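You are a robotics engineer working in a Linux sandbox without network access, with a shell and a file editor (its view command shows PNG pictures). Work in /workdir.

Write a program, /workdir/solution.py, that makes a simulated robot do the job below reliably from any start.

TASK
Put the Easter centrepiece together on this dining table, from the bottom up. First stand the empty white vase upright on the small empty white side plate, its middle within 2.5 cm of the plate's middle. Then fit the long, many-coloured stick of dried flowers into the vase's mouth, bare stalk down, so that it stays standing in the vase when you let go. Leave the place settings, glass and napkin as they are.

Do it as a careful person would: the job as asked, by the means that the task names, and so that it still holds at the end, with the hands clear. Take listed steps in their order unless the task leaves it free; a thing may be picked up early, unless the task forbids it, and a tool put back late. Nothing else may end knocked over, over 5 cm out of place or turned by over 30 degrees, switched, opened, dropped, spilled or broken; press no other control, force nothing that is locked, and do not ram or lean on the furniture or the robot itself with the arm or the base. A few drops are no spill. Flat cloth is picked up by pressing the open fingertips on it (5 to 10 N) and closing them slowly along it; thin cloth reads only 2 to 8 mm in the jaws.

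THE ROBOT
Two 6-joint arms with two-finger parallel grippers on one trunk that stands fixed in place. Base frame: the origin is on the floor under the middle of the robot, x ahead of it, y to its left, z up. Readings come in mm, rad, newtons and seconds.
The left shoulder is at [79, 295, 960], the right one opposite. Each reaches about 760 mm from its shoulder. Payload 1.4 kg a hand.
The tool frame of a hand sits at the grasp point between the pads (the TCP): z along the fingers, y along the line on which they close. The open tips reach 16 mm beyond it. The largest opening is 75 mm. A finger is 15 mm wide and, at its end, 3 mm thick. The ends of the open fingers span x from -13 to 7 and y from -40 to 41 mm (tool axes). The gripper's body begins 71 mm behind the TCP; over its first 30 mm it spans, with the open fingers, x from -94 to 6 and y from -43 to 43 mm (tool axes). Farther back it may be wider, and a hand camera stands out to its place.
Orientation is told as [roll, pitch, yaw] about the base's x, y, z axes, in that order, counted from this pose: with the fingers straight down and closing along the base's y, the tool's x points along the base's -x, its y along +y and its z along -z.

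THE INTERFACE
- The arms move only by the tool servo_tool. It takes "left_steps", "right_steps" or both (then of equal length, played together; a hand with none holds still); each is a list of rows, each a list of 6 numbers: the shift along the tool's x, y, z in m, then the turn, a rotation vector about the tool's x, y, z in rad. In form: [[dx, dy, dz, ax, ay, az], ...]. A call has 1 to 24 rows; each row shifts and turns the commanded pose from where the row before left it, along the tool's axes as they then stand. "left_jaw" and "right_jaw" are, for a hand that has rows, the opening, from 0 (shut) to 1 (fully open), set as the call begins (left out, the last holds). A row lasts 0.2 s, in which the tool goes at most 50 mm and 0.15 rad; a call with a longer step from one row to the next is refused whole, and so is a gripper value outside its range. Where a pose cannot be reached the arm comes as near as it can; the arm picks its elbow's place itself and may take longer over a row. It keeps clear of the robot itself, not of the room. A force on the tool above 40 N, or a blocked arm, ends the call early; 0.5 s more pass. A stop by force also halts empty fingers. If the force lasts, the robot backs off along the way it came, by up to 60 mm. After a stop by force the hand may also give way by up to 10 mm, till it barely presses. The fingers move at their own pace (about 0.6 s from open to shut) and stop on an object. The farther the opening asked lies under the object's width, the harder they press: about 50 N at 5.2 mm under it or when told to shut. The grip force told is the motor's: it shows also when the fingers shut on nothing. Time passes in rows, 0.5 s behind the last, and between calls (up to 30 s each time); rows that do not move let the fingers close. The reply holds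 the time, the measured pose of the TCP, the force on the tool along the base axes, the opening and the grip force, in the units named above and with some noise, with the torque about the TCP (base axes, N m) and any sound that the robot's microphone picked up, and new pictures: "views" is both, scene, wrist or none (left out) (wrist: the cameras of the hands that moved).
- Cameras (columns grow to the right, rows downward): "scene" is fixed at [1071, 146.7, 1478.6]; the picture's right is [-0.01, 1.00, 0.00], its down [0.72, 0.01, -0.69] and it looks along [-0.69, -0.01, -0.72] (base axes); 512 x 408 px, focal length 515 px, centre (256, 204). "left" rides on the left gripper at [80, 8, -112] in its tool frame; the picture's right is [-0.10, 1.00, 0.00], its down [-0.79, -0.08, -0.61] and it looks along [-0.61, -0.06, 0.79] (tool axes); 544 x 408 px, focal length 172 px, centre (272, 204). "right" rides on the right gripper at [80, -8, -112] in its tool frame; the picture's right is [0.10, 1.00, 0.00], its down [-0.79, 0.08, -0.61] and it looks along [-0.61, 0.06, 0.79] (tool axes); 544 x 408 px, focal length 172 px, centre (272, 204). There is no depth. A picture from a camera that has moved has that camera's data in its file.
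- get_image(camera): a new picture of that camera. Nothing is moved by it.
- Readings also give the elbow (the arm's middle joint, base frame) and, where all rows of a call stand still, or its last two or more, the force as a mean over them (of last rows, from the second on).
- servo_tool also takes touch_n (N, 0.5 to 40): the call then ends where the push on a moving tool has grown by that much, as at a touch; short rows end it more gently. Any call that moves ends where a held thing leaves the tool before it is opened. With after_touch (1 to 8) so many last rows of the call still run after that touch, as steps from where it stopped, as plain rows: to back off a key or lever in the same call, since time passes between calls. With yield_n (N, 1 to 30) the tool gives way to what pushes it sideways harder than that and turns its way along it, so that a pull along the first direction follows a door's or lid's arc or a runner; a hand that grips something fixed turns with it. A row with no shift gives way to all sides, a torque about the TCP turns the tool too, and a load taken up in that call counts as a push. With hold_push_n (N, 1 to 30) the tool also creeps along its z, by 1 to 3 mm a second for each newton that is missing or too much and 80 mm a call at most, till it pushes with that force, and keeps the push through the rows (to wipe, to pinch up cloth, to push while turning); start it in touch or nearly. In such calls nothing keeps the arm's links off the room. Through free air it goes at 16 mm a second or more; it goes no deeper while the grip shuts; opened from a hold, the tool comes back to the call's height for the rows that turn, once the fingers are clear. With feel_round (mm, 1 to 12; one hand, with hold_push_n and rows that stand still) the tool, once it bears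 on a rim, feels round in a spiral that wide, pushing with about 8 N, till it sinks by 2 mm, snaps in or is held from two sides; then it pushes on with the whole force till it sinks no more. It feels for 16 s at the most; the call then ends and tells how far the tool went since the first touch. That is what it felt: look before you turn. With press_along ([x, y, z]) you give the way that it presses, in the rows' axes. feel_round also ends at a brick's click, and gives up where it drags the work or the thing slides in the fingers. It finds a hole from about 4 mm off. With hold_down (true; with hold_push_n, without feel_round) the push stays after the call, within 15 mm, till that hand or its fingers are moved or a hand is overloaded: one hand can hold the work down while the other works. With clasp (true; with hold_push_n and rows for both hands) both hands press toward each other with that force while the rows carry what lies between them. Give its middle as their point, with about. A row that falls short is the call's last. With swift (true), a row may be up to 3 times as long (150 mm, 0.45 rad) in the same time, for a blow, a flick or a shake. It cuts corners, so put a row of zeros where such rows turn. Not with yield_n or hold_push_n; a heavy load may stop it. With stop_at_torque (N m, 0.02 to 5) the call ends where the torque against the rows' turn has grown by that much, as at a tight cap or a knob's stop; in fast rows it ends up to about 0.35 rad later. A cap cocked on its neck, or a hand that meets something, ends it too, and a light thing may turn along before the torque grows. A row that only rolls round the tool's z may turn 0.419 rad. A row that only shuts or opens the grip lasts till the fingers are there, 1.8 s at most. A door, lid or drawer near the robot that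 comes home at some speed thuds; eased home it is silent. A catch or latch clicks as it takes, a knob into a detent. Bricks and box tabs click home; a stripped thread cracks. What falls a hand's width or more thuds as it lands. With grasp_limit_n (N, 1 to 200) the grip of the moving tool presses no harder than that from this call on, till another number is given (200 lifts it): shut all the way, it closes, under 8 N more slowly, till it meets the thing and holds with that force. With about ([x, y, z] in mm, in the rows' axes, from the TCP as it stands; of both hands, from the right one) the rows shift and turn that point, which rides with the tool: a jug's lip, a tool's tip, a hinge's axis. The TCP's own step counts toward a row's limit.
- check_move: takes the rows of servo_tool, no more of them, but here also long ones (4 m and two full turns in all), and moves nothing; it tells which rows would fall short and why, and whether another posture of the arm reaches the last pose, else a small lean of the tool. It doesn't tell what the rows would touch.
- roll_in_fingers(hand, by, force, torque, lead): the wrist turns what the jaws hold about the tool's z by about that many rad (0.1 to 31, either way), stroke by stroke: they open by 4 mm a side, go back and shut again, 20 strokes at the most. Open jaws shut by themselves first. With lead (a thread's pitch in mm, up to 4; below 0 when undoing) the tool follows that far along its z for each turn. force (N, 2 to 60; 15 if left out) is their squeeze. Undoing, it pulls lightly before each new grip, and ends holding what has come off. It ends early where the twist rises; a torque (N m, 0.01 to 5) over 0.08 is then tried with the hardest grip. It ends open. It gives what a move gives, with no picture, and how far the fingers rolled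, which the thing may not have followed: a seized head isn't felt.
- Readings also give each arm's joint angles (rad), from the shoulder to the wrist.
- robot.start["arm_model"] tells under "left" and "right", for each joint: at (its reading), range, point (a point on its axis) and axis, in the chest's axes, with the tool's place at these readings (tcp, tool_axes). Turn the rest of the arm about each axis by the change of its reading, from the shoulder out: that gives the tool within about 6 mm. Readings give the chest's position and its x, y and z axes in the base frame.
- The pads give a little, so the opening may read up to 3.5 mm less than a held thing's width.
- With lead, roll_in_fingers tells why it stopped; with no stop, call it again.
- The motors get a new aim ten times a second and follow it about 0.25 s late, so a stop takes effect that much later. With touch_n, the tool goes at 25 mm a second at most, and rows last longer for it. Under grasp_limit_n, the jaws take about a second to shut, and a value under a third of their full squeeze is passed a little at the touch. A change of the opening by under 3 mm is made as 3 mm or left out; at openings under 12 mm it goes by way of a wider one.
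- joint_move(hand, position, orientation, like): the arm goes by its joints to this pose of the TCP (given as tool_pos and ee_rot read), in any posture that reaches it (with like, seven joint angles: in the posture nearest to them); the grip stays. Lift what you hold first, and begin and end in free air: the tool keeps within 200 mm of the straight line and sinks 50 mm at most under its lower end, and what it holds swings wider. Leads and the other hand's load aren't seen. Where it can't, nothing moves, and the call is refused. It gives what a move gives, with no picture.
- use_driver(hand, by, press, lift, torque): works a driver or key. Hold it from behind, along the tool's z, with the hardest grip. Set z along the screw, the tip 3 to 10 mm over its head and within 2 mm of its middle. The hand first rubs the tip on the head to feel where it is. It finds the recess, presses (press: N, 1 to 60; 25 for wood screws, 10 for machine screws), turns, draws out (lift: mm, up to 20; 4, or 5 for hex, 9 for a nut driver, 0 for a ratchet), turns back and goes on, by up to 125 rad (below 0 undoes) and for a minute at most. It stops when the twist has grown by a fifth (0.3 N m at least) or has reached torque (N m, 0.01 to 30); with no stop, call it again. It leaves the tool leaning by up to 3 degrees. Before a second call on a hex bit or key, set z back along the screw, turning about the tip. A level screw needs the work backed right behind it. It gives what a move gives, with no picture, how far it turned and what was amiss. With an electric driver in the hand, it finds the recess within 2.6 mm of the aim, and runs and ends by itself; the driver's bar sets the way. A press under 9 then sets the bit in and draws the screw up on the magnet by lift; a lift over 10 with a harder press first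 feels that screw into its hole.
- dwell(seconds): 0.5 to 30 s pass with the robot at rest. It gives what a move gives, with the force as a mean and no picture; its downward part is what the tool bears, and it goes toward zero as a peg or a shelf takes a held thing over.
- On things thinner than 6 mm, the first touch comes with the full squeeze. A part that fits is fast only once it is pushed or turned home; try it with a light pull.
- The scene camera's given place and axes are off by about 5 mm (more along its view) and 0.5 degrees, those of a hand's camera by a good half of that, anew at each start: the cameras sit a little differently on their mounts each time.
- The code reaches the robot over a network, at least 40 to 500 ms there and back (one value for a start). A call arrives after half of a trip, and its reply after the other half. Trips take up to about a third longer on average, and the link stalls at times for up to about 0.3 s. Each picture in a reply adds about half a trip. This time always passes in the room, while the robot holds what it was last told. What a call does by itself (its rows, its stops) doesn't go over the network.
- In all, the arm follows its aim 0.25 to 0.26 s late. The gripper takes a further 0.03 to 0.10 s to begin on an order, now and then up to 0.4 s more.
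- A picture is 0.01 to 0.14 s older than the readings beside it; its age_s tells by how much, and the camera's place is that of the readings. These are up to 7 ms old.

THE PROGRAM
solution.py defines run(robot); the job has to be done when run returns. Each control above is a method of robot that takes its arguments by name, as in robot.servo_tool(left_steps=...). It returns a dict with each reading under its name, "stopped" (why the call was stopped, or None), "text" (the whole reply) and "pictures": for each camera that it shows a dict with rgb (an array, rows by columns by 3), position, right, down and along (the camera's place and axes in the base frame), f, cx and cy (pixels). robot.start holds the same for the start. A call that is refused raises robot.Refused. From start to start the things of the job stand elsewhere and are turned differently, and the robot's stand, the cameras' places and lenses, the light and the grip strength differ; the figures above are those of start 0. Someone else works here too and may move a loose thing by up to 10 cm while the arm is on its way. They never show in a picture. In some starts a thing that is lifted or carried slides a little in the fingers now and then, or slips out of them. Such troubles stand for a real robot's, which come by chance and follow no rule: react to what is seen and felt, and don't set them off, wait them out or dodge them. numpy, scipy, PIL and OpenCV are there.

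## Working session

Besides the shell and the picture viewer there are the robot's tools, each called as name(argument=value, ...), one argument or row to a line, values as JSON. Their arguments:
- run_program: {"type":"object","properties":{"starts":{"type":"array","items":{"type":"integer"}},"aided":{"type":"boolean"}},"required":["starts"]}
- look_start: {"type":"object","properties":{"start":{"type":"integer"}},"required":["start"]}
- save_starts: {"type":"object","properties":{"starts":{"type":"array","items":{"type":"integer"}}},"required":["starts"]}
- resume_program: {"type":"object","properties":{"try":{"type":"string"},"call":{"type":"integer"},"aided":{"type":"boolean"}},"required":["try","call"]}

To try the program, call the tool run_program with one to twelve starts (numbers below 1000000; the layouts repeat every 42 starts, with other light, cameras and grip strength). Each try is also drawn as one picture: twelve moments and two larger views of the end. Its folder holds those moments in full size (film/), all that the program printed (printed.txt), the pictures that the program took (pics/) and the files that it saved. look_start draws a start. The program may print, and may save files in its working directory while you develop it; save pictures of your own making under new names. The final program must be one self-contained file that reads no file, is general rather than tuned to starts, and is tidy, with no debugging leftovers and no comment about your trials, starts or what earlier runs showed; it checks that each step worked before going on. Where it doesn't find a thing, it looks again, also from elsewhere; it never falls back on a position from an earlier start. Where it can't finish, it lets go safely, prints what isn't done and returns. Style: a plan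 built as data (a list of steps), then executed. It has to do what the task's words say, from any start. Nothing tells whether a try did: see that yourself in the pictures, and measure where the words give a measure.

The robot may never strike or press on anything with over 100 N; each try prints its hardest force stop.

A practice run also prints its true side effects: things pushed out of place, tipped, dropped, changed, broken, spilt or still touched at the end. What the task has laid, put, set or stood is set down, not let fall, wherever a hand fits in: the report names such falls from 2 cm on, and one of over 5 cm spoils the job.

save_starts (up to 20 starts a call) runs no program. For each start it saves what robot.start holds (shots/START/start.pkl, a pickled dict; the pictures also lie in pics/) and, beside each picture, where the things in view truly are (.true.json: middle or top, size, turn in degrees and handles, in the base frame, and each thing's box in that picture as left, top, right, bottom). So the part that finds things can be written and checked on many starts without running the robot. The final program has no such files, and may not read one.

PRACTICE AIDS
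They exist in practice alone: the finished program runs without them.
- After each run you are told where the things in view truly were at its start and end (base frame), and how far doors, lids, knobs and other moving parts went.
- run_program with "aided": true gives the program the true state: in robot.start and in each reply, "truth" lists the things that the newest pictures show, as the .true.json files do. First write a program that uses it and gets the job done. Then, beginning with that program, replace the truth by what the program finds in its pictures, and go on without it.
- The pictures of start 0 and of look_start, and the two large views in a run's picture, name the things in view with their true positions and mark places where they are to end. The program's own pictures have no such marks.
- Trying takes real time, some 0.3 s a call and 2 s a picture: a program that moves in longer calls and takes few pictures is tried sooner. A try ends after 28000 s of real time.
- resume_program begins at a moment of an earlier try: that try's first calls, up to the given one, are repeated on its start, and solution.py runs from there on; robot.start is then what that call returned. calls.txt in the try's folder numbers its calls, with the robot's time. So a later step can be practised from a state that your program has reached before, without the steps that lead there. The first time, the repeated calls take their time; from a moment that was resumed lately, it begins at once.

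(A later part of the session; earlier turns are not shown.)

View /workdir/runs/105_start129/film.png

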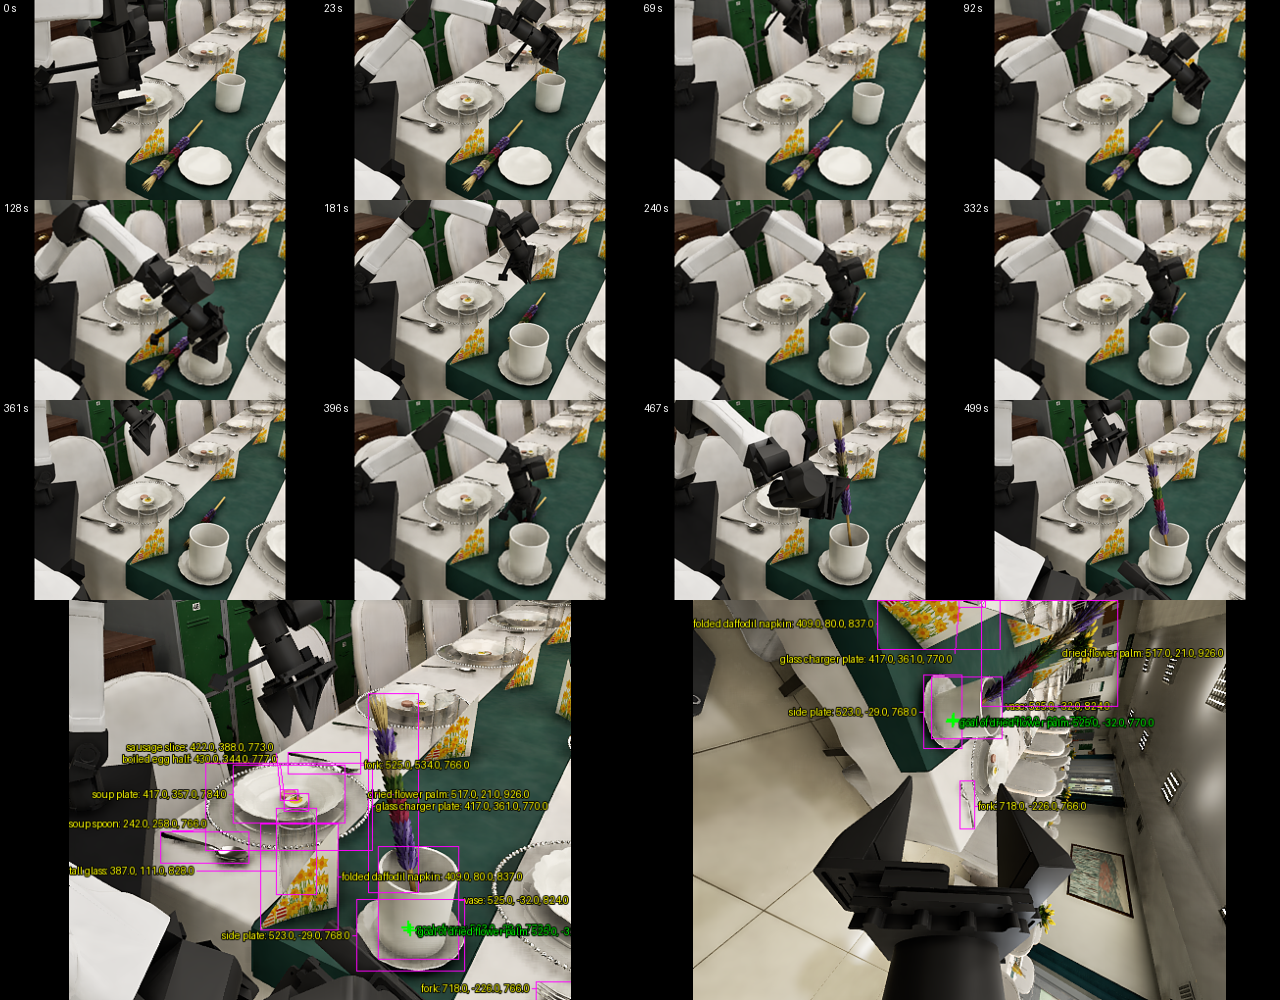

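View /workdir/runs/105_start130/film.png

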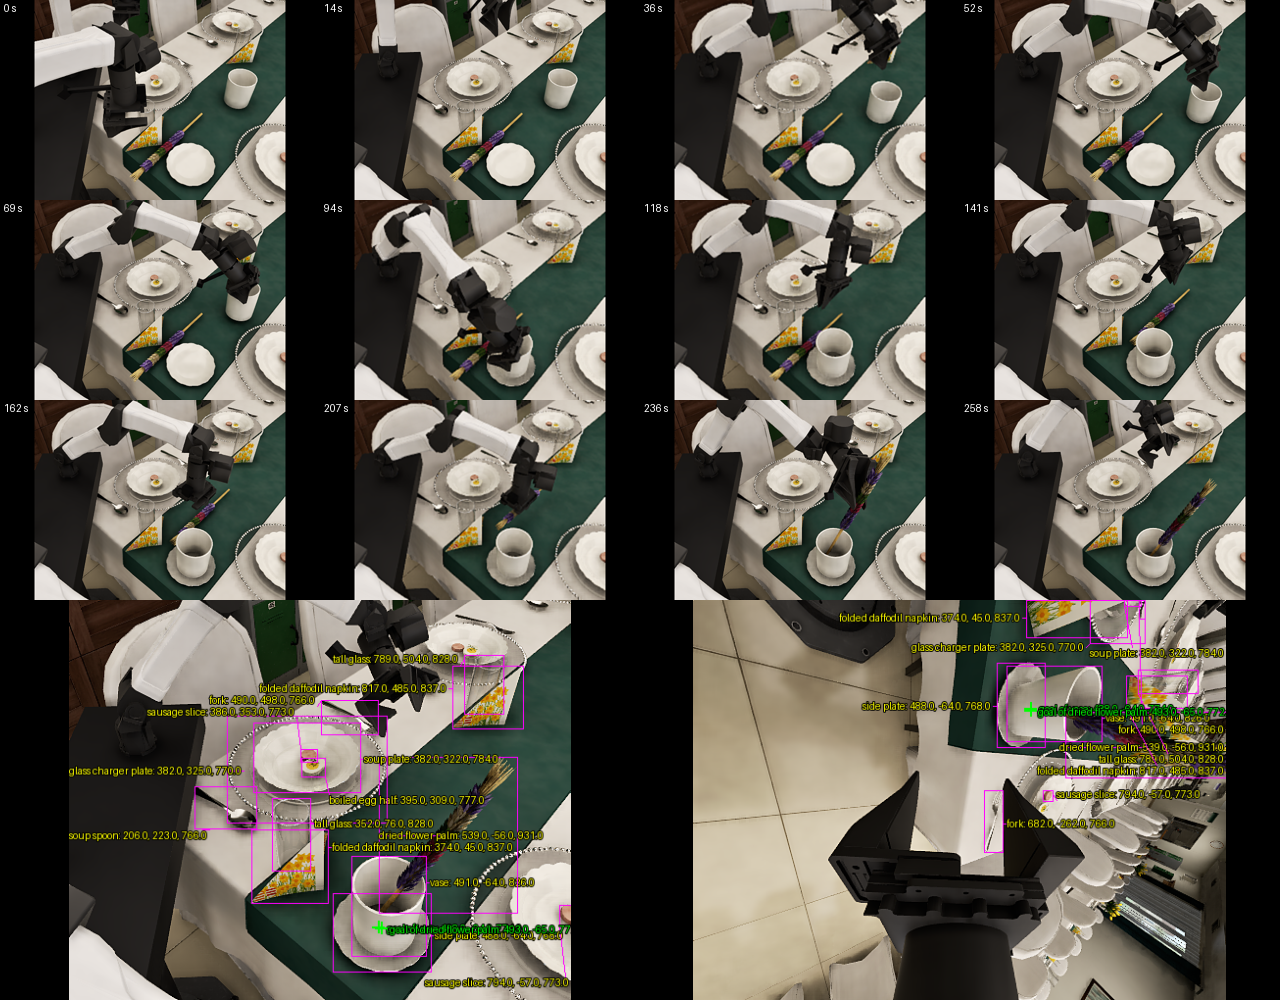

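```bash
cd /workdir && ls runs/105_start129 && cat runs/105_start129/printed.txt && cut -c1-170 runs/105_start129/calls.txt | head -280
```

```text
calls.txt
film
film.png
pics
printed.txt
solution.py
Setback: stopped in row 8 (left hand): the held thing left the tool; the commanded pose is now the measured one
Setback: the stick cannot be stood in the vase
Setback: the stick has slipped out of the fingers
1 1.1 s servo_tool
2 8.6 s servo_tool
3 13.8 s servo_tool
4 14.7 s servo_tool
5 22.1 s servo_tool
6 23.1 s servo_tool
7 27.6 s servo_tool
8 28.5 s servo_tool
9 33.1 s servo_tool
10 34.9 s servo_tool
11 37.4 s servo_tool
12 38.4 s servo_tool
13 40.1 s servo_tool
14 42.4 s servo_tool
15 43.3 s servo_tool
16 46.1 s servo_tool
17 47.0 s servo_tool
18 47.9 s servo_tool
19 51.0 s servo_tool
20 51.9 s servo_tool
21 52.8 s servo_tool
22 54.8 s servo_tool
23 55.8 s servo_tool
24 56.7 s servo_tool
25 58.1 s servo_tool
26 59.6 s servo_tool
27 60.5 s servo_tool
28 69.1 s servo_tool
29 70.3 s servo_tool
30 78.5 s servo_tool
31 79.5 s servo_tool
32 84.7 s servo_tool
33 85.6 s servo_tool
34 89.9 s servo_tool
35 91.7 s servo_tool
36 94.0 s servo_tool
37 95.0 s servo_tool
38 96.7 s servo_tool
39 98.9 s servo_tool
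40 99.8 s servo_tool
41 102.5 s servo_tool
42 103.4 s servo_tool
43 104.3 s servo_tool
44 110.2 s servo_tool
45 111.3 s servo_tool
46 112.5 s servo_tool
47 113.4 s servo_tool
48 114.3 s servo_tool
49 116.8 s servo_tool
50 117.7 s servo_tool
51 118.7 s servo_tool
52 120.8 s servo_tool
53 121.7 s servo_tool
54 122.7 s servo_tool
55 124.5 s servo_tool
56 126.0 s servo_tool
57 128.0 s servo_tool
58 128.9 s servo_tool
59 129.8 s servo_tool
60 131.4 s servo_tool
61 132.9 s servo_tool
62 133.9 s servo_tool
63 142.3 s servo_tool
64 143.4 s servo_tool
65 153.5 s servo_tool
66 154.4 s servo_tool
67 158.8 s servo_tool
68 159.8 s servo_tool
69 164.0 s servo_tool
70 165.8 s servo_tool
71 166.9 s servo_tool
72 172.4 s servo_tool
73 175.2 s servo_tool
74 176.7 s servo_tool
75 178.2 s servo_tool
76 179.8 s servo_tool
77 180.8 s servo_tool
78 189.0 s servo_tool
79 190.3 s servo_tool
80 198.5 s servo_tool
81 199.5 s servo_tool
82 203.9 s servo_tool
83 204.8 s servo_tool
84 208.9 s servo_tool
85 211.3 s servo_tool
86 213.2 s servo_tool
87 214.9 s servo_tool
88 216.1 s servo_tool
89 217.6 s servo_tool
90 218.6 s servo_tool
91 220.0 s servo_tool
92 221.4 s servo_tool
93 222.4 s servo_tool
94 223.3 s servo_tool
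95 224.2 s servo_tool
96 225.2 s servo_tool
97 226.1 s servo_tool
98 227.5 s servo_tool
99 228.9 s servo_tool
100 229.9 s servo_tool
101 230.9 s servo_tool
102 231.8 s servo_tool
103 232.9 s servo_tool
104 234.3 s servo_tool
105 235.3 s servo_tool
106 236.2 s servo_tool
107 237.2 s servo_tool
108 238.1 s servo_tool
109 239.2 s servo_tool
110 240.2 s servo_tool
111 241.1 s servo_tool
112 242.0 s servo_tool
113 243.0 s servo_tool
114 243.9 s servo_tool
115 244.9 s servo_tool
116 245.8 s servo_tool
117 246.8 s servo_tool
118 248.3 s servo_tool
119 249.4 s servo_tool
120 250.5 s servo_tool
121 251.7 s servo_tool
122 252.6 s servo_tool
123 255.7 s servo_tool
124 256.6 s servo_tool
125 257.6 s servo_tool
126 258.8 s servo_tool
127 259.7 s servo_tool
128 260.7 s servo_tool
129 261.6 s servo_tool
130 264.8 s servo_tool
131 265.7 s servo_tool
132 267.5 s servo_tool
133 268.5 s servo_tool
134 269.4 s servo_tool
135 271.0 s servo_tool
136 272.6 s servo_tool
137 273.5 s servo_tool
138 282.1 s servo_tool
139 283.3 s servo_tool
140 291.8 s servo_tool
141 292.7 s servo_tool
142 297.5 s servo_tool
143 298.4 s servo_tool
144 302.8 s servo_tool
145 305.1 s servo_tool
146 307.0 s servo_tool
147 308.8 s servo_tool
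148 309.9 s servo_tool
149 311.3 s servo_tool
150 312.2 s servo_tool
151 313.7 s servo_tool
152 315.1 s servo_tool
153 316.1 s servo_tool
154 317.0 s servo_tool
155 318.0 s servo_tool
156 318.9 s servo_tool
157 320.4 s servo_tool
158 321.3 s servo_tool
159 322.2 s servo_tool
160 323.1 s servo_tool
161 324.1 s servo_tool
162 325.1 s servo_tool
163 326.5 s servo_tool
164 327.4 s servo_tool
165 328.3 s servo_tool
166 329.2 s servo_tool
167 330.2 s servo_tool
168 331.1 s servo_tool
169 332.0 s servo_tool
170 333.6 s servo_tool
171 334.8 s servo_tool
172 335.9 s servo_tool
173 337.1 s servo_tool
174 338.0 s servo_tool
175 341.0 s servo_tool
176 341.9 s servo_tool
177 342.9 s servo_tool
178 343.8 s servo_tool
179 345.6 s servo_tool
180 346.5 s servo_tool
181 347.5 s servo_tool
182 348.8 s servo_tool
183 350.1 s servo_tool
184 351.0 s servo_tool
185 359.5 s servo_tool
186 360.7 s servo_tool
187 369.3 s servo_tool
188 370.2 s servo_tool
189 374.5 s servo_tool
190 375.5 s servo_tool
191 379.7 s servo_tool
192 381.6 s servo_tool
193 383.8 s servo_tool
194 385.5 s servo_tool
195 386.4 s servo_tool
196 387.5 s servo_tool
197 389.0 s servo_tool
198 390.0 s servo_tool
199 391.0 s servo_tool
200 391.9 s servo_tool
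201 393.0 s servo_tool
202 394.5 s servo_tool
203 395.9 s servo_tool
204 396.9 s servo_tool
205 397.9 s servo_tool
206 398.8 s servo_tool
207 399.9 s servo_tool
208 401.4 s servo_tool
209 402.9 s servo_tool
210 403.8 s servo_tool
211 404.7 s servo_tool
212 405.6 s servo_tool
213 406.8 s servo_tool
214 408.2 s servo_tool
215 409.6 s servo_tool
216 410.5 s servo_tool
217 411.5 s servo_tool
218 412.4 s servo_tool
219 413.3 s servo_tool
220 414.2 s servo_tool
221 415.2 s servo_tool
222 416.1 s servo_tool
223 418.2 s servo_tool
224 419.2 s servo_tool
225 420.1 s servo_tool
226 421.1 s servo_tool
227 422.1 s servo_tool
228 423.2 s servo_tool
229 425.4 s servo_tool
230 426.3 s servo_tool
231 427.2 s servo_tool
232 428.2 s servo_tool
233 429.2 s servo_tool
234 430.5 s servo_tool
235 431.6 s servo_tool
236 432.7 s servo_tool
237 433.9 s servo_tool
238 434.8 s servo_tool
239 437.8 s servo_tool
240 438.8 s servo_tool
241 439.7 s servo_tool
242 446.1 s servo_tool
243 451.6 s servo_tool
244 455.0 s servo_tool
245 455.9 s servo_tool
246 458.9 s servo_tool
247 459.8 s servo_tool
248 460.8 s servo_tool
249 462.6 s servo_tool
250 466.4 s servo_tool
251 467.3 s servo_tool
252 470.0 s servo_tool
253 471.0 s servo_tool
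254 471.9 s servo_tool
255 475.9 s servo_tool
256 477.9 s servo_tool
257 479.0 s servo_tool
258 480.0 s servo_tool
259 482.1 s servo_tool
260 483.0 s servo_tool
261 492.1 s servo_tool
262 495.4 s servo_tool
263 498.0 s servo_tool
264 499.0 s servo_tool
```

run_program(
  starts=[141,142,143,144,145,146,147,148,149,150,151,152],
)

```text
start 141: the program ran to its end; ended at 368 s after 185 calls; force stops 0; side effects: none; picture: runs/106_start141/film.png
truly, at the start (base frame, mm): vase middle [647.0, 196.0, 820.0], turned 40.0 degrees; side plate middle [488.0, -64.0, 768.0], turned 135.0 degrees; dried flower palm middle [429.0, 12.0, 775.0], turned -135.0 degrees; folded daffodil napkin middle [374.0, 45.0, 837.0], turned -133.0 degrees; tall glass middle [352.0, 76.0, 828.0], turned 135.0 degrees; sausage slice middle [386.0, 353.0, 773.0], turned 135.0 degrees; soup plate middle [382.0, 322.0, 784.0], turned 126.0 degrees; glass charger plate middle [382.0, 325.0, 770.0], turned -154.0 degrees; boiled egg half middle [395.0, 309.0, 777.0], turned 39.0 degrees; fork middle [490.0, 498.0, 766.0], turned -48.0 degrees; soup spoon middle [206.0, 223.0, 766.0], turned -42.0 degrees
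truly, at the end (base frame, mm): vase middle [491.0, -66.0, 824.0], turned 21.0 degrees; side plate middle [488.0, -64.0, 768.0], turned 135.0 degrees; dried flower palm middle [528.0, -28.0, 928.0], turned 44.0 degrees; vase top [491.0, -66.0, 770.0], turned 21.0 degrees; boiled egg half middle [395.0, 309.0, 777.0], turned 39.0 degrees; soup plate middle [382.0, 322.0, 784.0], turned 126.0 degrees; glass charger plate middle [382.0, 325.0, 770.0], turned -154.0 degrees; sausage slice middle [386.0, 353.0, 773.0], turned 135.0 degrees; tall glass middle [352.0, 76.0, 828.0], turned 135.0 degrees; folded daffodil napkin middle [374.0, 45.0, 837.0], turned -133.0 degrees; fork middle [490.0, 498.0, 766.0], turned -48.0 degrees; soup spoon middle [206.0, 223.0, 766.0], turned -42.0 degrees; fork middle [682.0, -262.0, 766.0], turned 137.0 degrees; tall glass middle [789.0, 504.0, 828.0], turned 135.0 degrees; folded daffodil napkin middle [817.0, 485.0, 837.0], turned -140.0 degrees
Setback: the stick has slipped out of the fingers

start 142: the program ran to its end; ended at 1368 s after 942 calls; force stops 0; side effects: none; picture: runs/106_start142/film.png
truly, at the start (base frame, mm): vase middle [695.0, 237.0, 820.0], turned 151.0 degrees; side plate middle [488.0, -64.0, 768.0], turned 135.0 degrees; dried flower palm middle [429.0, 12.0, 775.0], turned -135.0 degrees; soup plate middle [382.0, 322.0, 784.0], turned 126.0 degrees; boiled egg half middle [395.0, 309.0, 777.0], turned 39.0 degrees; folded daffodil napkin middle [374.0, 45.0, 837.0], turned -133.0 degrees; soup spoon middle [206.0, 223.0, 766.0], turned -42.0 degrees; glass charger plate middle [382.0, 325.0, 770.0], turned -154.0 degrees; tall glass middle [352.0, 76.0, 828.0],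 turned 135.0 degrees; sausage slice middle [386.0, 353.0, 773.0], turned 135.0 degrees; fork middle [490.0, 498.0, 766.0], turned -48.0 degrees; fork middle [682.0, -262.0, 766.0], turned 137.0 degrees
truly, at the end (base frame, mm): vase middle [491.0, -66.0, 824.0], turned 141.0 degrees; side plate middle [488.0, -64.0, 768.0], turned 135.0 degrees; dried flower palm middle [639.0, 13.0, 841.0], turned 35.0 degrees; vase top [491.0, -66.0, 770.0], turned 141.0 degrees; boiled egg half middle [395.0, 309.0, 777.0], turned 39.0 degrees; soup plate middle [382.0, 322.0, 784.0], turned 126.0 degrees; sausage slice middle [386.0, 353.0, 773.0], turned 135.0 degrees; glass charger plate middle [382.0, 325.0, 770.0], turned -154.0 degrees; fork middle [490.0, 498.0, 766.0], turned -48.0 degrees; fork middle [682.0, -262.0, 766.0], turned 137.0 degrees; tall glass middle [352.0, 76.0, 828.0], turned 135.0 degrees; folded daffodil napkin middle [374.0, 45.0, 837.0], turned -133.0 degrees; soup spoon middle [206.0, 223.0, 766.0], turned -42.0 degrees; tall glass middle [789.0, 504.0, 828.0], turned 135.0 degrees; folded daffodil napkin middle [817.0, 485.0, 837.0], turned -140.0 degrees; soup spoon middle [639.0, 658.0, 766.0], turned -48.0 degrees
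Setback: the stick has slipped out of the fingers
Setback: the fingers missed the stick
Setback: the fingers missed the stick
Setback: the fingers missed the stick
Setback: the fingers missed the stick
Setback: the fingers missed the stick
Setback: the fingers missed the stick
Setback: the fingers missed the stick
Setback: the fingers missed the stick
Setback: the fingers missed the stick
Setback: the fingers missed the stick
Setback: the fingers missed the stick
Setback: the fingers missed the stick
Setback: the fingers missed the stick
Setback: the fingers missed the stick
Not done: stand the flower stick in the vase

start 143: the program ran to its end; ended at 317 s after 186 calls; force stops 0; side effects: easter palm broken; picture: runs/106_start143/film.png
truly, at the start (base frame, mm): vase middle [633.0, 170.0, 820.0], turned 55.0 degrees; side plate middle [488.0, -64.0, 768.0], turned 135.0 degrees; dried flower palm middle [429.0, 12.0, 775.0], turned -135.0 degrees; folded daffodil napkin middle [374.0, 45.0, 837.0], turned -133.0 degrees; tall glass middle [352.0, 76.0, 828.0], turned 135.0 degrees; sausage slice middle [386.0, 353.0, 773.0], turned 135.0 degrees; soup plate middle [382.0, 322.0, 784.0], turned 126.0 degrees; glass charger plate middle [382.0, 325.0, 770.0], turned -154.0 degrees; boiled egg half middle [395.0, 309.0, 777.0], turned 39.0 degrees; fork middle [490.0, 498.0, 766.0], turned -48.0 degrees; soup spoon middle [206.0, 223.0, 766.0], turned -42.0 degrees; fork middle [682.0, -262.0, 766.0], turned 137.0 degrees
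truly, at the end (base frame, mm): vase middle [488.0, -65.0, 824.0], turned 33.0 degrees; side plate middle [488.0, -64.0, 768.0], turned 135.0 degrees; dried flower palm middle [536.0, -38.0, 925.0], turned 30.0 degrees; vase top [488.0, -65.0, 770.0], turned 33.0 degrees; boiled egg half middle [395.0, 309.0, 777.0], turned 39.0 degrees; soup plate middle [382.0, 322.0, 784.0], turned 126.0 degrees; glass charger plate middle [382.0, 325.0, 770.0], turned -154.0 degrees; sausage slice middle [386.0, 353.0, 773.0], turned 135.0 degrees; tall glass middle [352.0, 76.0, 828.0], turned 135.0 degrees; folded daffodil napkin middle [374.0, 45.0, 837.0], turned -133.0 degrees; soup spoon middle [206.0, 223.0, 766.0], turned -42.0 degrees; fork middle [490.0, 498.0, 766.0], turned -48.0 degrees; fork middle [682.0, -262.0, 766.0], turned 137.0 degrees; tall glass middle [789.0, 504.0, 828.0], turned 135.0 degrees
Setback: the stick has slipped out of the fingers

start 144: the program ran to its end; ended at 260 s after 115 calls; force stops 0; side effects: none; picture: runs/106_start144/film.png
truly, at the start (base frame, mm): vase middle [626.0, 211.0, 820.0], turned -49.0 degrees; side plate middle [453.0, -28.0, 768.0], turned 135.0 degrees; dried flower palm middle [394.0, 47.0, 775.0], turned -135.0 degrees; folded daffodil napkin middle [338.0, 80.0, 837.0], turned -133.0 degrees; tall glass middle [317.0, 111.0, 828.0], turned 135.0 degrees; boiled egg half middle [360.0, 344.0, 777.0], turned 39.0 degrees; soup plate middle [346.0, 357.0, 784.0], turned 126.0 degrees; soup spoon middle [171.0, 258.0, 766.0], turned -42.0 degrees; glass charger plate middle [346.0, 361.0, 770.0], turned -154.0 degrees; sausage slice middle [351.0, 388.0, 773.0], turned 135.0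 degrees; fork middle [455.0, 534.0, 766.0], turned -48.0 degrees
truly, at the end (base frame, mm): vase middle [453.0, -32.0, 824.0], turned -72.0 degrees; side plate middle [453.0, -28.0, 768.0], turned 135.0 degrees; dried flower palm middle [430.0, -79.0, 926.0], turned -115.0 degrees; vase top [453.0, -32.0, 770.0], turned -72.0 degrees; boiled egg half middle [360.0, 344.0, 777.0], turned 39.0 degrees; soup plate middle [346.0, 357.0, 784.0], turned 126.0 degrees; glass charger plate middle [346.0, 361.0, 770.0], turned -154.0 degrees; sausage slice middle [351.0, 388.0, 773.0], turned 135.0 degrees; tall glass middle [317.0, 111.0, 828.0], turned 135.0 degrees; folded daffodil napkin middle [338.0, 80.0, 837.0], turned -133.0 degrees; fork middle [455.0, 534.0, 766.0], turned -48.0 degrees; soup spoon middle [171.0, 258.0, 766.0], turned -42.0 degrees; fork middle [647.0, -226.0, 766.0], turned 137.0 degrees; tall glass middle [753.0, 540.0, 828.0], turned 135.0 degrees; folded daffodil napkin middle [782.0, 520.0, 837.0], turned -140.0 degrees

start 145: the program ran to its end; ended at 269 s after 119 calls; force stops 0; side effects: none; picture: runs/106_start145/film.png
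truly, at the start (base frame, mm): vase middle [641.0, 248.0, 820.0], turned -123.0 degrees; side plate middle [488.0, 7.0, 768.0], turned 135.0 degrees; dried flower palm middle [429.0, 82.0, 775.0], turned -135.0 degrees; tall glass middle [352.0, 146.0, 828.0], turned 135.0 degrees; soup spoon middle [206.0, 294.0, 766.0], turned -42.0 degrees; folded daffodil napkin middle [374.0, 115.0, 837.0], turned -133.0 degrees; boiled egg half middle [395.0, 380.0, 777.0], turned 39.0 degrees; soup plate middle [382.0, 393.0, 784.0], turned 126.0 degrees; glass charger plate middle [382.0, 396.0, 770.0], turned -154.0 degrees; sausage slice middle [386.0, 424.0, 773.0], turned 135.0 degrees; fork middle [490.0, 569.0, 766.0], turned -48.0 degrees
truly, at the end (base frame, mm): vase middle [490.0, 4.0, 824.0], turned -156.0 degrees; side plate middle [488.0, 7.0, 768.0], turned 135.0 degrees; dried flower palm middle [525.0, 41.0, 928.0], turned 46.0 degrees; vase top [490.0, 4.0, 770.0], turned -156.0 degrees; boiled egg half middle [395.0, 380.0, 777.0], turned 39.0 degrees; soup plate middle [382.0, 393.0, 784.0], turned 126.0 degrees; glass charger plate middle [382.0, 396.0, 770.0], turned -154.0 degrees; sausage slice middle [386.0, 424.0, 773.0], turned 135.0 degrees; soup spoon middle [206.0, 294.0, 766.0], turned -42.0 degrees; tall glass middle [352.0, 146.0, 828.0], turned 135.0 degrees; folded daffodil napkin middle [374.0, 115.0, 837.0], turned -133.0 degrees; fork middle [490.0, 569.0, 766.0], turned -48.0 degrees; fork middle [682.0, -191.0, 766.0], turned 137.0 degrees

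start 146: the program ran to its end; ended at 292 s after 123 calls; force stops 0; side effects: none; picture: runs/106_start146/film.png
truly, at the start (base frame, mm): vase middle [668.0, 204.0, 820.0], turned 147.0 degrees; side plate middle [488.0, -64.0, 768.0], turned 135.0 degrees; dried flower palm middle [429.0, 12.0, 775.0], turned -135.0 degrees; folded daffodil napkin middle [374.0, 45.0, 837.0], turned -133.0 degrees; boiled egg half middle [395.0, 309.0, 777.0], turned 39.0 degrees; soup plate middle [382.0, 322.0, 784.0], turned 126.0 degrees; tall glass middle [352.0, 76.0, 828.0], turned 135.0 degrees; soup spoon middle [206.0, 223.0, 766.0], turned -42.0 degrees; glass charger plate middle [382.0, 325.0, 770.0], turned -154.0 degrees; sausage slice middle [386.0, 353.0, 773.0], turned 135.0 degrees; fork middle [490.0, 498.0, 766.0], turned -48.0 degrees
truly, at the end (base frame, mm): vase middle [488.0, -66.0, 824.0], turned 121.0 degrees; side plate middle [488.0, -64.0, 768.0], turned 135.0 degrees; dried flower palm middle [534.0, -38.0, 926.0], turned 31.0 degrees; vase top [488.0, -66.0, 770.0], turned 121.0 degrees; boiled egg half middle [395.0, 309.0, 777.0], turned 39.0 degrees; soup plate middle [382.0, 322.0, 784.0], turned 126.0 degrees; glass charger plate middle [382.0, 325.0, 770.0], turned -154.0 degrees; sausage slice middle [386.0, 353.0, 773.0], turned 135.0 degrees; tall glass middle [352.0, 76.0, 828.0], turned 135.0 degrees; folded daffodil napkin middle [374.0, 45.0, 837.0], turned -133.0 degrees; fork middle [490.0, 498.0, 766.0], turned -48.0 degrees; soup spoon middle [206.0, 223.0, 766.0], turned -42.0 degrees; fork middle [682.0, -262.0, 766.0], turned 137.0 degrees; tall glass middle [789.0, 504.0, 828.0], turned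 135.0 degrees; folded daffodil napkin middle [817.0, 485.0, 837.0], turned -140.0 degrees

start 147: the program ran to its end; ended at 287 s after 132 calls; force stops 0; side effects: none; picture: runs/106_start147/film.png
truly, at the start (base frame, mm): vase middle [646.0, 177.0, 820.0], turned 34.0 degrees; side plate middle [488.0, -64.0, 768.0], turned 135.0 degrees; dried flower palm middle [429.0, 12.0, 775.0], turned -135.0 degrees; boiled egg half middle [395.0, 309.0, 777.0], turned 39.0 degrees; soup plate middle [382.0, 322.0, 784.0], turned 126.0 degrees; glass charger plate middle [382.0, 325.0, 770.0], turned -154.0 degrees; tall glass middle [352.0, 76.0, 828.0], turned 135.0 degrees; sausage slice middle [386.0, 353.0, 773.0], turned 135.0 degrees; soup spoon middle [206.0, 223.0, 766.0], turned -42.0 degrees; folded daffodil napkin middle [374.0, 45.0, 837.0], turned -133.0 degrees; fork middle [490.0, 498.0, 766.0], turned -48.0 degrees
truly, at the end (base frame, mm): vase middle [491.0, -65.0, 824.0], turned 11.0 degrees; side plate middle [488.0, -64.0, 768.0], turned 135.0 degrees; dried flower palm middle [521.0, -21.0, 926.0], turned 57.0 degrees; vase top [491.0, -65.0, 770.0], turned 11.0 degrees; boiled egg half middle [395.0, 309.0, 777.0], turned 39.0 degrees; soup plate middle [382.0, 322.0, 784.0], turned 126.0 degrees; glass charger plate middle [382.0, 325.0, 770.0], turned -154.0 degrees; sausage slice middle [386.0, 353.0, 773.0], turned 135.0 degrees; tall glass middle [352.0, 76.0, 828.0], turned 135.0 degrees; folded daffodil napkin middle [374.0, 45.0, 837.0], turned -133.0 degrees; fork middle [490.0, 498.0, 766.0], turned -48.0 degrees; soup spoon middle [206.0, 223.0, 766.0], turned -42.0 degrees; fork middle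 [682.0, -262.0, 766.0], turned 137.0 degrees; tall glass middle [789.0, 504.0, 828.0], turned 135.0 degrees; folded daffodil napkin middle [817.0, 485.0, 837.0], turned -140.0 degrees
Setback: the vase is no longer where it was

start 148: the program ran to its end; ended at 270 s after 111 calls; force stops 0; side effects: none; picture: runs/106_start148/film.png
truly, at the start (base frame, mm): vase middle [598.0, 199.0, 820.0], turned 140.0 degrees; side plate middle [453.0, -28.0, 768.0], turned 135.0 degrees; dried flower palm middle [394.0, 47.0, 775.0], turned -135.0 degrees; tall glass middle [317.0, 111.0, 828.0], turned 135.0 degrees; folded daffodil napkin middle [338.0, 80.0, 837.0], turned -133.0 degrees; boiled egg half middle [360.0, 344.0, 777.0], turned 39.0 degrees; soup plate middle [346.0, 357.0, 784.0], turned 126.0 degrees; soup spoon middle [171.0, 258.0, 766.0], turned -42.0 degrees; glass charger plate middle [346.0, 361.0, 770.0], turned -154.0 degrees; sausage slice middle [351.0, 388.0, 773.0], turned 135.0 degrees; fork middle [455.0, 534.0, 766.0], turned -48.0 degrees
truly, at the end (base frame, mm): vase middle [454.0, -31.0, 824.0], turned 117.0 degrees; side plate middle [453.0, -28.0, 768.0], turned 135.0 degrees; dried flower palm middle [490.0, 8.0, 928.0], turned 41.0 degrees; vase top [454.0, -31.0, 770.0], turned 117.0 degrees; boiled egg half middle [360.0, 344.0, 777.0], turned 39.0 degrees; soup plate middle [346.0, 357.0, 784.0], turned 126.0 degrees; glass charger plate middle [346.0, 361.0, 770.0], turned -154.0 degrees; sausage slice middle [351.0, 388.0, 773.0], turned 135.0 degrees; tall glass middle [317.0, 111.0, 828.0], turned 135.0 degrees; folded daffodil napkin middle [338.0, 80.0, 837.0], turned -133.0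 degrees; fork middle [455.0, 534.0, 766.0], turned -48.0 degrees; soup spoon middle [171.0, 258.0, 766.0], turned -42.0 degrees; fork middle [647.0, -226.0, 766.0], turned 137.0 degrees; tall glass middle [753.0, 540.0, 828.0], turned 135.0 degrees; folded daffodil napkin middle [782.0, 520.0, 837.0], turned -140.0 degrees

start 149: the program ran to its end; ended at 249 s after 121 calls; force stops 0; side effects: none; picture: runs/106_start149/film.png
truly, at the start (base frame, mm): vase middle [584.0, 202.0, 820.0], turned 45.0 degrees; side plate middle [453.0, -28.0, 768.0], turned 135.0 degrees; dried flower palm middle [394.0, 47.0, 775.0], turned -135.0 degrees; tall glass middle [317.0, 111.0, 828.0], turned 135.0 degrees; folded daffodil napkin middle [338.0, 80.0, 837.0], turned -133.0 degrees; boiled egg half middle [360.0, 344.0, 777.0], turned 39.0 degrees; soup plate middle [346.0, 357.0, 784.0], turned 126.0 degrees; soup spoon middle [171.0, 258.0, 766.0], turned -42.0 degrees; glass charger plate middle [346.0, 361.0, 770.0], turned -154.0 degrees; sausage slice middle [351.0, 388.0, 773.0], turned 135.0 degrees; fork middle [455.0, 534.0, 766.0], turned -48.0 degrees; fork middle [647.0, -226.0, 766.0], turned 137.0 degrees
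truly, at the end (base frame, mm): vase middle [455.0, -30.0, 824.0], turned 26.0 degrees; side plate middle [453.0, -28.0, 768.0], turned 135.0 degrees; dried flower palm middle [493.0, 8.0, 928.0], turned 41.0 degrees; vase top [455.0, -30.0, 770.0], turned 26.0 degrees; boiled egg half middle [360.0, 344.0, 777.0], turned 39.0 degrees; soup plate middle [346.0, 357.0, 784.0], turned 126.0 degrees; glass charger plate middle [346.0, 361.0, 770.0], turned -154.0 degrees; sausage slice middle [351.0, 388.0, 773.0], turned 135.0 degrees; tall glass middle [317.0, 111.0, 828.0], turned 135.0 degrees; folded daffodil napkin middle [338.0, 81.0, 837.0], turned -133.0 degrees; fork middle [455.0, 534.0, 766.0], turned -48.0 degrees; soup spoon middle [171.0, 258.0, 766.0], turned -42.0 degrees; fork middle [647.0, -226.0, 766.0], turned 137.0 degrees; tall glass middle [753.0, 540.0, 828.0], turned 135.0 degrees; folded daffodil napkin middle [782.0, 520.0, 837.0], turned -140.0 degrees

start 150: the program ran to its end; ended at 235 s after 122 calls; force stops 0; side effects: none; picture: runs/106_start150/film.png
truly, at the start (base frame, mm): vase middle [646.0, 250.0, 820.0], turned -52.0 degrees; side plate middle [453.0, -28.0, 768.0], turned 135.0 degrees; dried flower palm middle [394.0, 47.0, 775.0], turned -135.0 degrees; tall glass middle [317.0, 111.0, 828.0], turned 135.0 degrees; folded daffodil napkin middle [338.0, 80.0, 837.0], turned -133.0 degrees; boiled egg half middle [360.0, 344.0, 777.0], turned 39.0 degrees; soup plate middle [346.0, 357.0, 784.0], turned 126.0 degrees; soup spoon middle [171.0, 258.0, 766.0], turned -42.0 degrees; glass charger plate middle [346.0, 361.0, 770.0], turned -154.0 degrees; sausage slice middle [351.0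, 388.0, 773.0], turned 135.0 degrees; fork middle [455.0, 534.0, 766.0], turned -48.0 degrees; fork middle [647.0, -226.0, 766.0], turned 137.0 degrees
truly, at the end (base frame, mm): vase middle [454.0, -29.0, 824.0], turned -72.0 degrees; side plate middle [453.0, -28.0, 768.0], turned 135.0 degrees; dried flower palm middle [432.0, -76.0, 927.0], turned -115.0 degrees; vase top [454.0, -29.0, 770.0], turned -72.0 degrees; boiled egg half middle [360.0, 344.0, 777.0], turned 39.0 degrees; soup plate middle [346.0, 357.0, 784.0], turned 126.0 degrees; glass charger plate middle [346.0, 361.0, 770.0], turned -154.0 degrees; sausage slice middle [351.0, 388.0, 773.0], turned 135.0 degrees; tall glass middle [317.0, 111.0, 828.0], turned 135.0 degrees; folded daffodil napkin middle [338.0, 80.0, 837.0], turned -133.0 degrees; fork middle [455.0, 534.0, 766.0], turned -48.0 degrees; soup spoon middle [171.0, 258.0, 766.0], turned -42.0 degrees; fork middle [647.0, -226.0, 766.0], turned 137.0 degrees; tall glass middle [753.0, 540.0, 828.0], turned 135.0 degrees; folded daffodil napkin middle [782.0, 520.0, 837.0], turned -140.0 degrees

start 151: the program ran to its end; ended at 302 s after 128 calls; force stops 0; side effects: none; picture: runs/106_start151/film.png
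truly, at the start (base frame, mm): vase middle [635.0, 163.0, 820.0], turned -38.0 degrees; side plate middle [488.0, -64.0, 768.0], turned 135.0 degrees; dried flower palm middle [429.0, 12.0, 775.0], turned -135.0 degrees; sausage slice middle [386.0, 353.0, 773.0], turned 135.0 degrees; folded daffodil napkin middle [374.0, 45.0, 837.0], turned -133.0 degrees; soup plate middle [382.0, 322.0, 784.0], turned 126.0 degrees; glass charger plate middle [382.0, 325.0, 770.0], turned -154.0 degrees; tall glass middle [352.0, 76.0, 828.0], turned 135.0 degrees; boiled egg half middle [395.0, 309.0, 777.0], turned 39.0 degrees; fork middle [490.0, 498.0, 766.0], turned -48.0 degrees; soup spoon middle [206.0, 223.0, 766.0], turned -42.0 degrees
truly, at the end (base frame, mm): vase middle [489.0, -67.0, 824.0], turned -60.0 degrees; side plate middle [488.0, -64.0, 768.0], turned 135.0 degrees; dried flower palm middle [527.0, -29.0, 928.0], turned 43.0 degrees; vase top [489.0, -67.0, 770.0], turned -60.0 degrees; boiled egg half middle [395.0, 309.0, 777.0], turned 39.0 degrees; soup plate middle [382.0, 322.0, 784.0], turned 126.0 degrees; glass charger plate middle [382.0, 325.0, 770.0], turned -154.0 degrees; sausage slice middle [386.0, 353.0, 773.0], turned 135.0 degrees; tall glass middle [352.0, 76.0, 828.0], turned 135.0 degrees; folded daffodil napkin middle [374.0, 45.0, 837.0], turned -133.0 degrees; soup spoon middle [206.0, 223.0, 766.0], turned -42.0 degrees; fork middle [490.0, 498.0, 766.0], turned -48.0 degrees; fork middle [682.0, -262.0, 766.0], turned 137.0 degrees; tall glass middle [789.0, 504.0, 828.0], turned 135.0 degrees; folded daffodil napkin middle [817.0, 485.0, 837.0], turned -140.0 degrees
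Setback: the vase is no longer where it was

start 152: the program ran to its end; ended at 289 s after 131 calls; force stops 0; side effects: none; picture: runs/106_start152/film.png
truly, at the start (base frame, mm): vase middle [709.0, 291.0, 820.0], turned 138.0 degrees; side plate middle [488.0, 7.0, 768.0], turned 135.0 degrees; dried flower palm middle [429.0, 82.0, 775.0], turned -135.0 degrees; tall glass middle [352.0, 146.0, 828.0], turned 135.0 degrees; folded daffodil napkin middle [374.0, 115.0, 837.0], turned -133.0 degrees; soup spoon middle [206.0, 294.0, 766.0], turned -42.0 degrees; boiled egg half middle [395.0, 380.0, 777.0], turned 39.0 degrees; soup plate middle [382.0, 393.0, 784.0], turned 126.0 degrees; glass charger plate middle [382.0, 396.0, 770.0], turned -154.0 degrees; sausage slice middle [386.0, 424.0, 773.0], turned 135.0 degrees; fork middle [490.0, 569.0, 766.0], turned -48.0 degrees
truly, at the end (base frame, mm): vase middle [489.0, 3.0, 824.0], turned 122.0 degrees; side plate middle [488.0, 7.0, 768.0], turned 135.0 degrees; dried flower palm middle [513.0, 46.0, 930.0], turned 63.0 degrees; vase top [489.0, 3.0, 770.0], turned 122.0 degrees; boiled egg half middle [395.0, 380.0, 777.0], turned 39.0 degrees; soup plate middle [382.0, 393.0, 784.0], turned 126.0 degrees; glass charger plate middle [382.0, 396.0, 770.0], turned -154.0 degrees; sausage slice middle [386.0, 424.0, 773.0], turned 135.0 degrees; tall glass middle [352.0, 146.0, 828.0], turned 135.0 degrees; soup spoon middle [206.0, 294.0, 766.0], turned -42.0 degrees; folded daffodil napkin middle [374.0, 115.0, 837.0], turned -133.0 degrees; fork middle [490.0, 569.0, 766.0], turned -48.0 degrees; fork middle [682.0, -191.0, 766.0], turned 137.0 degrees
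Setback: the vase is no longer where it was
```

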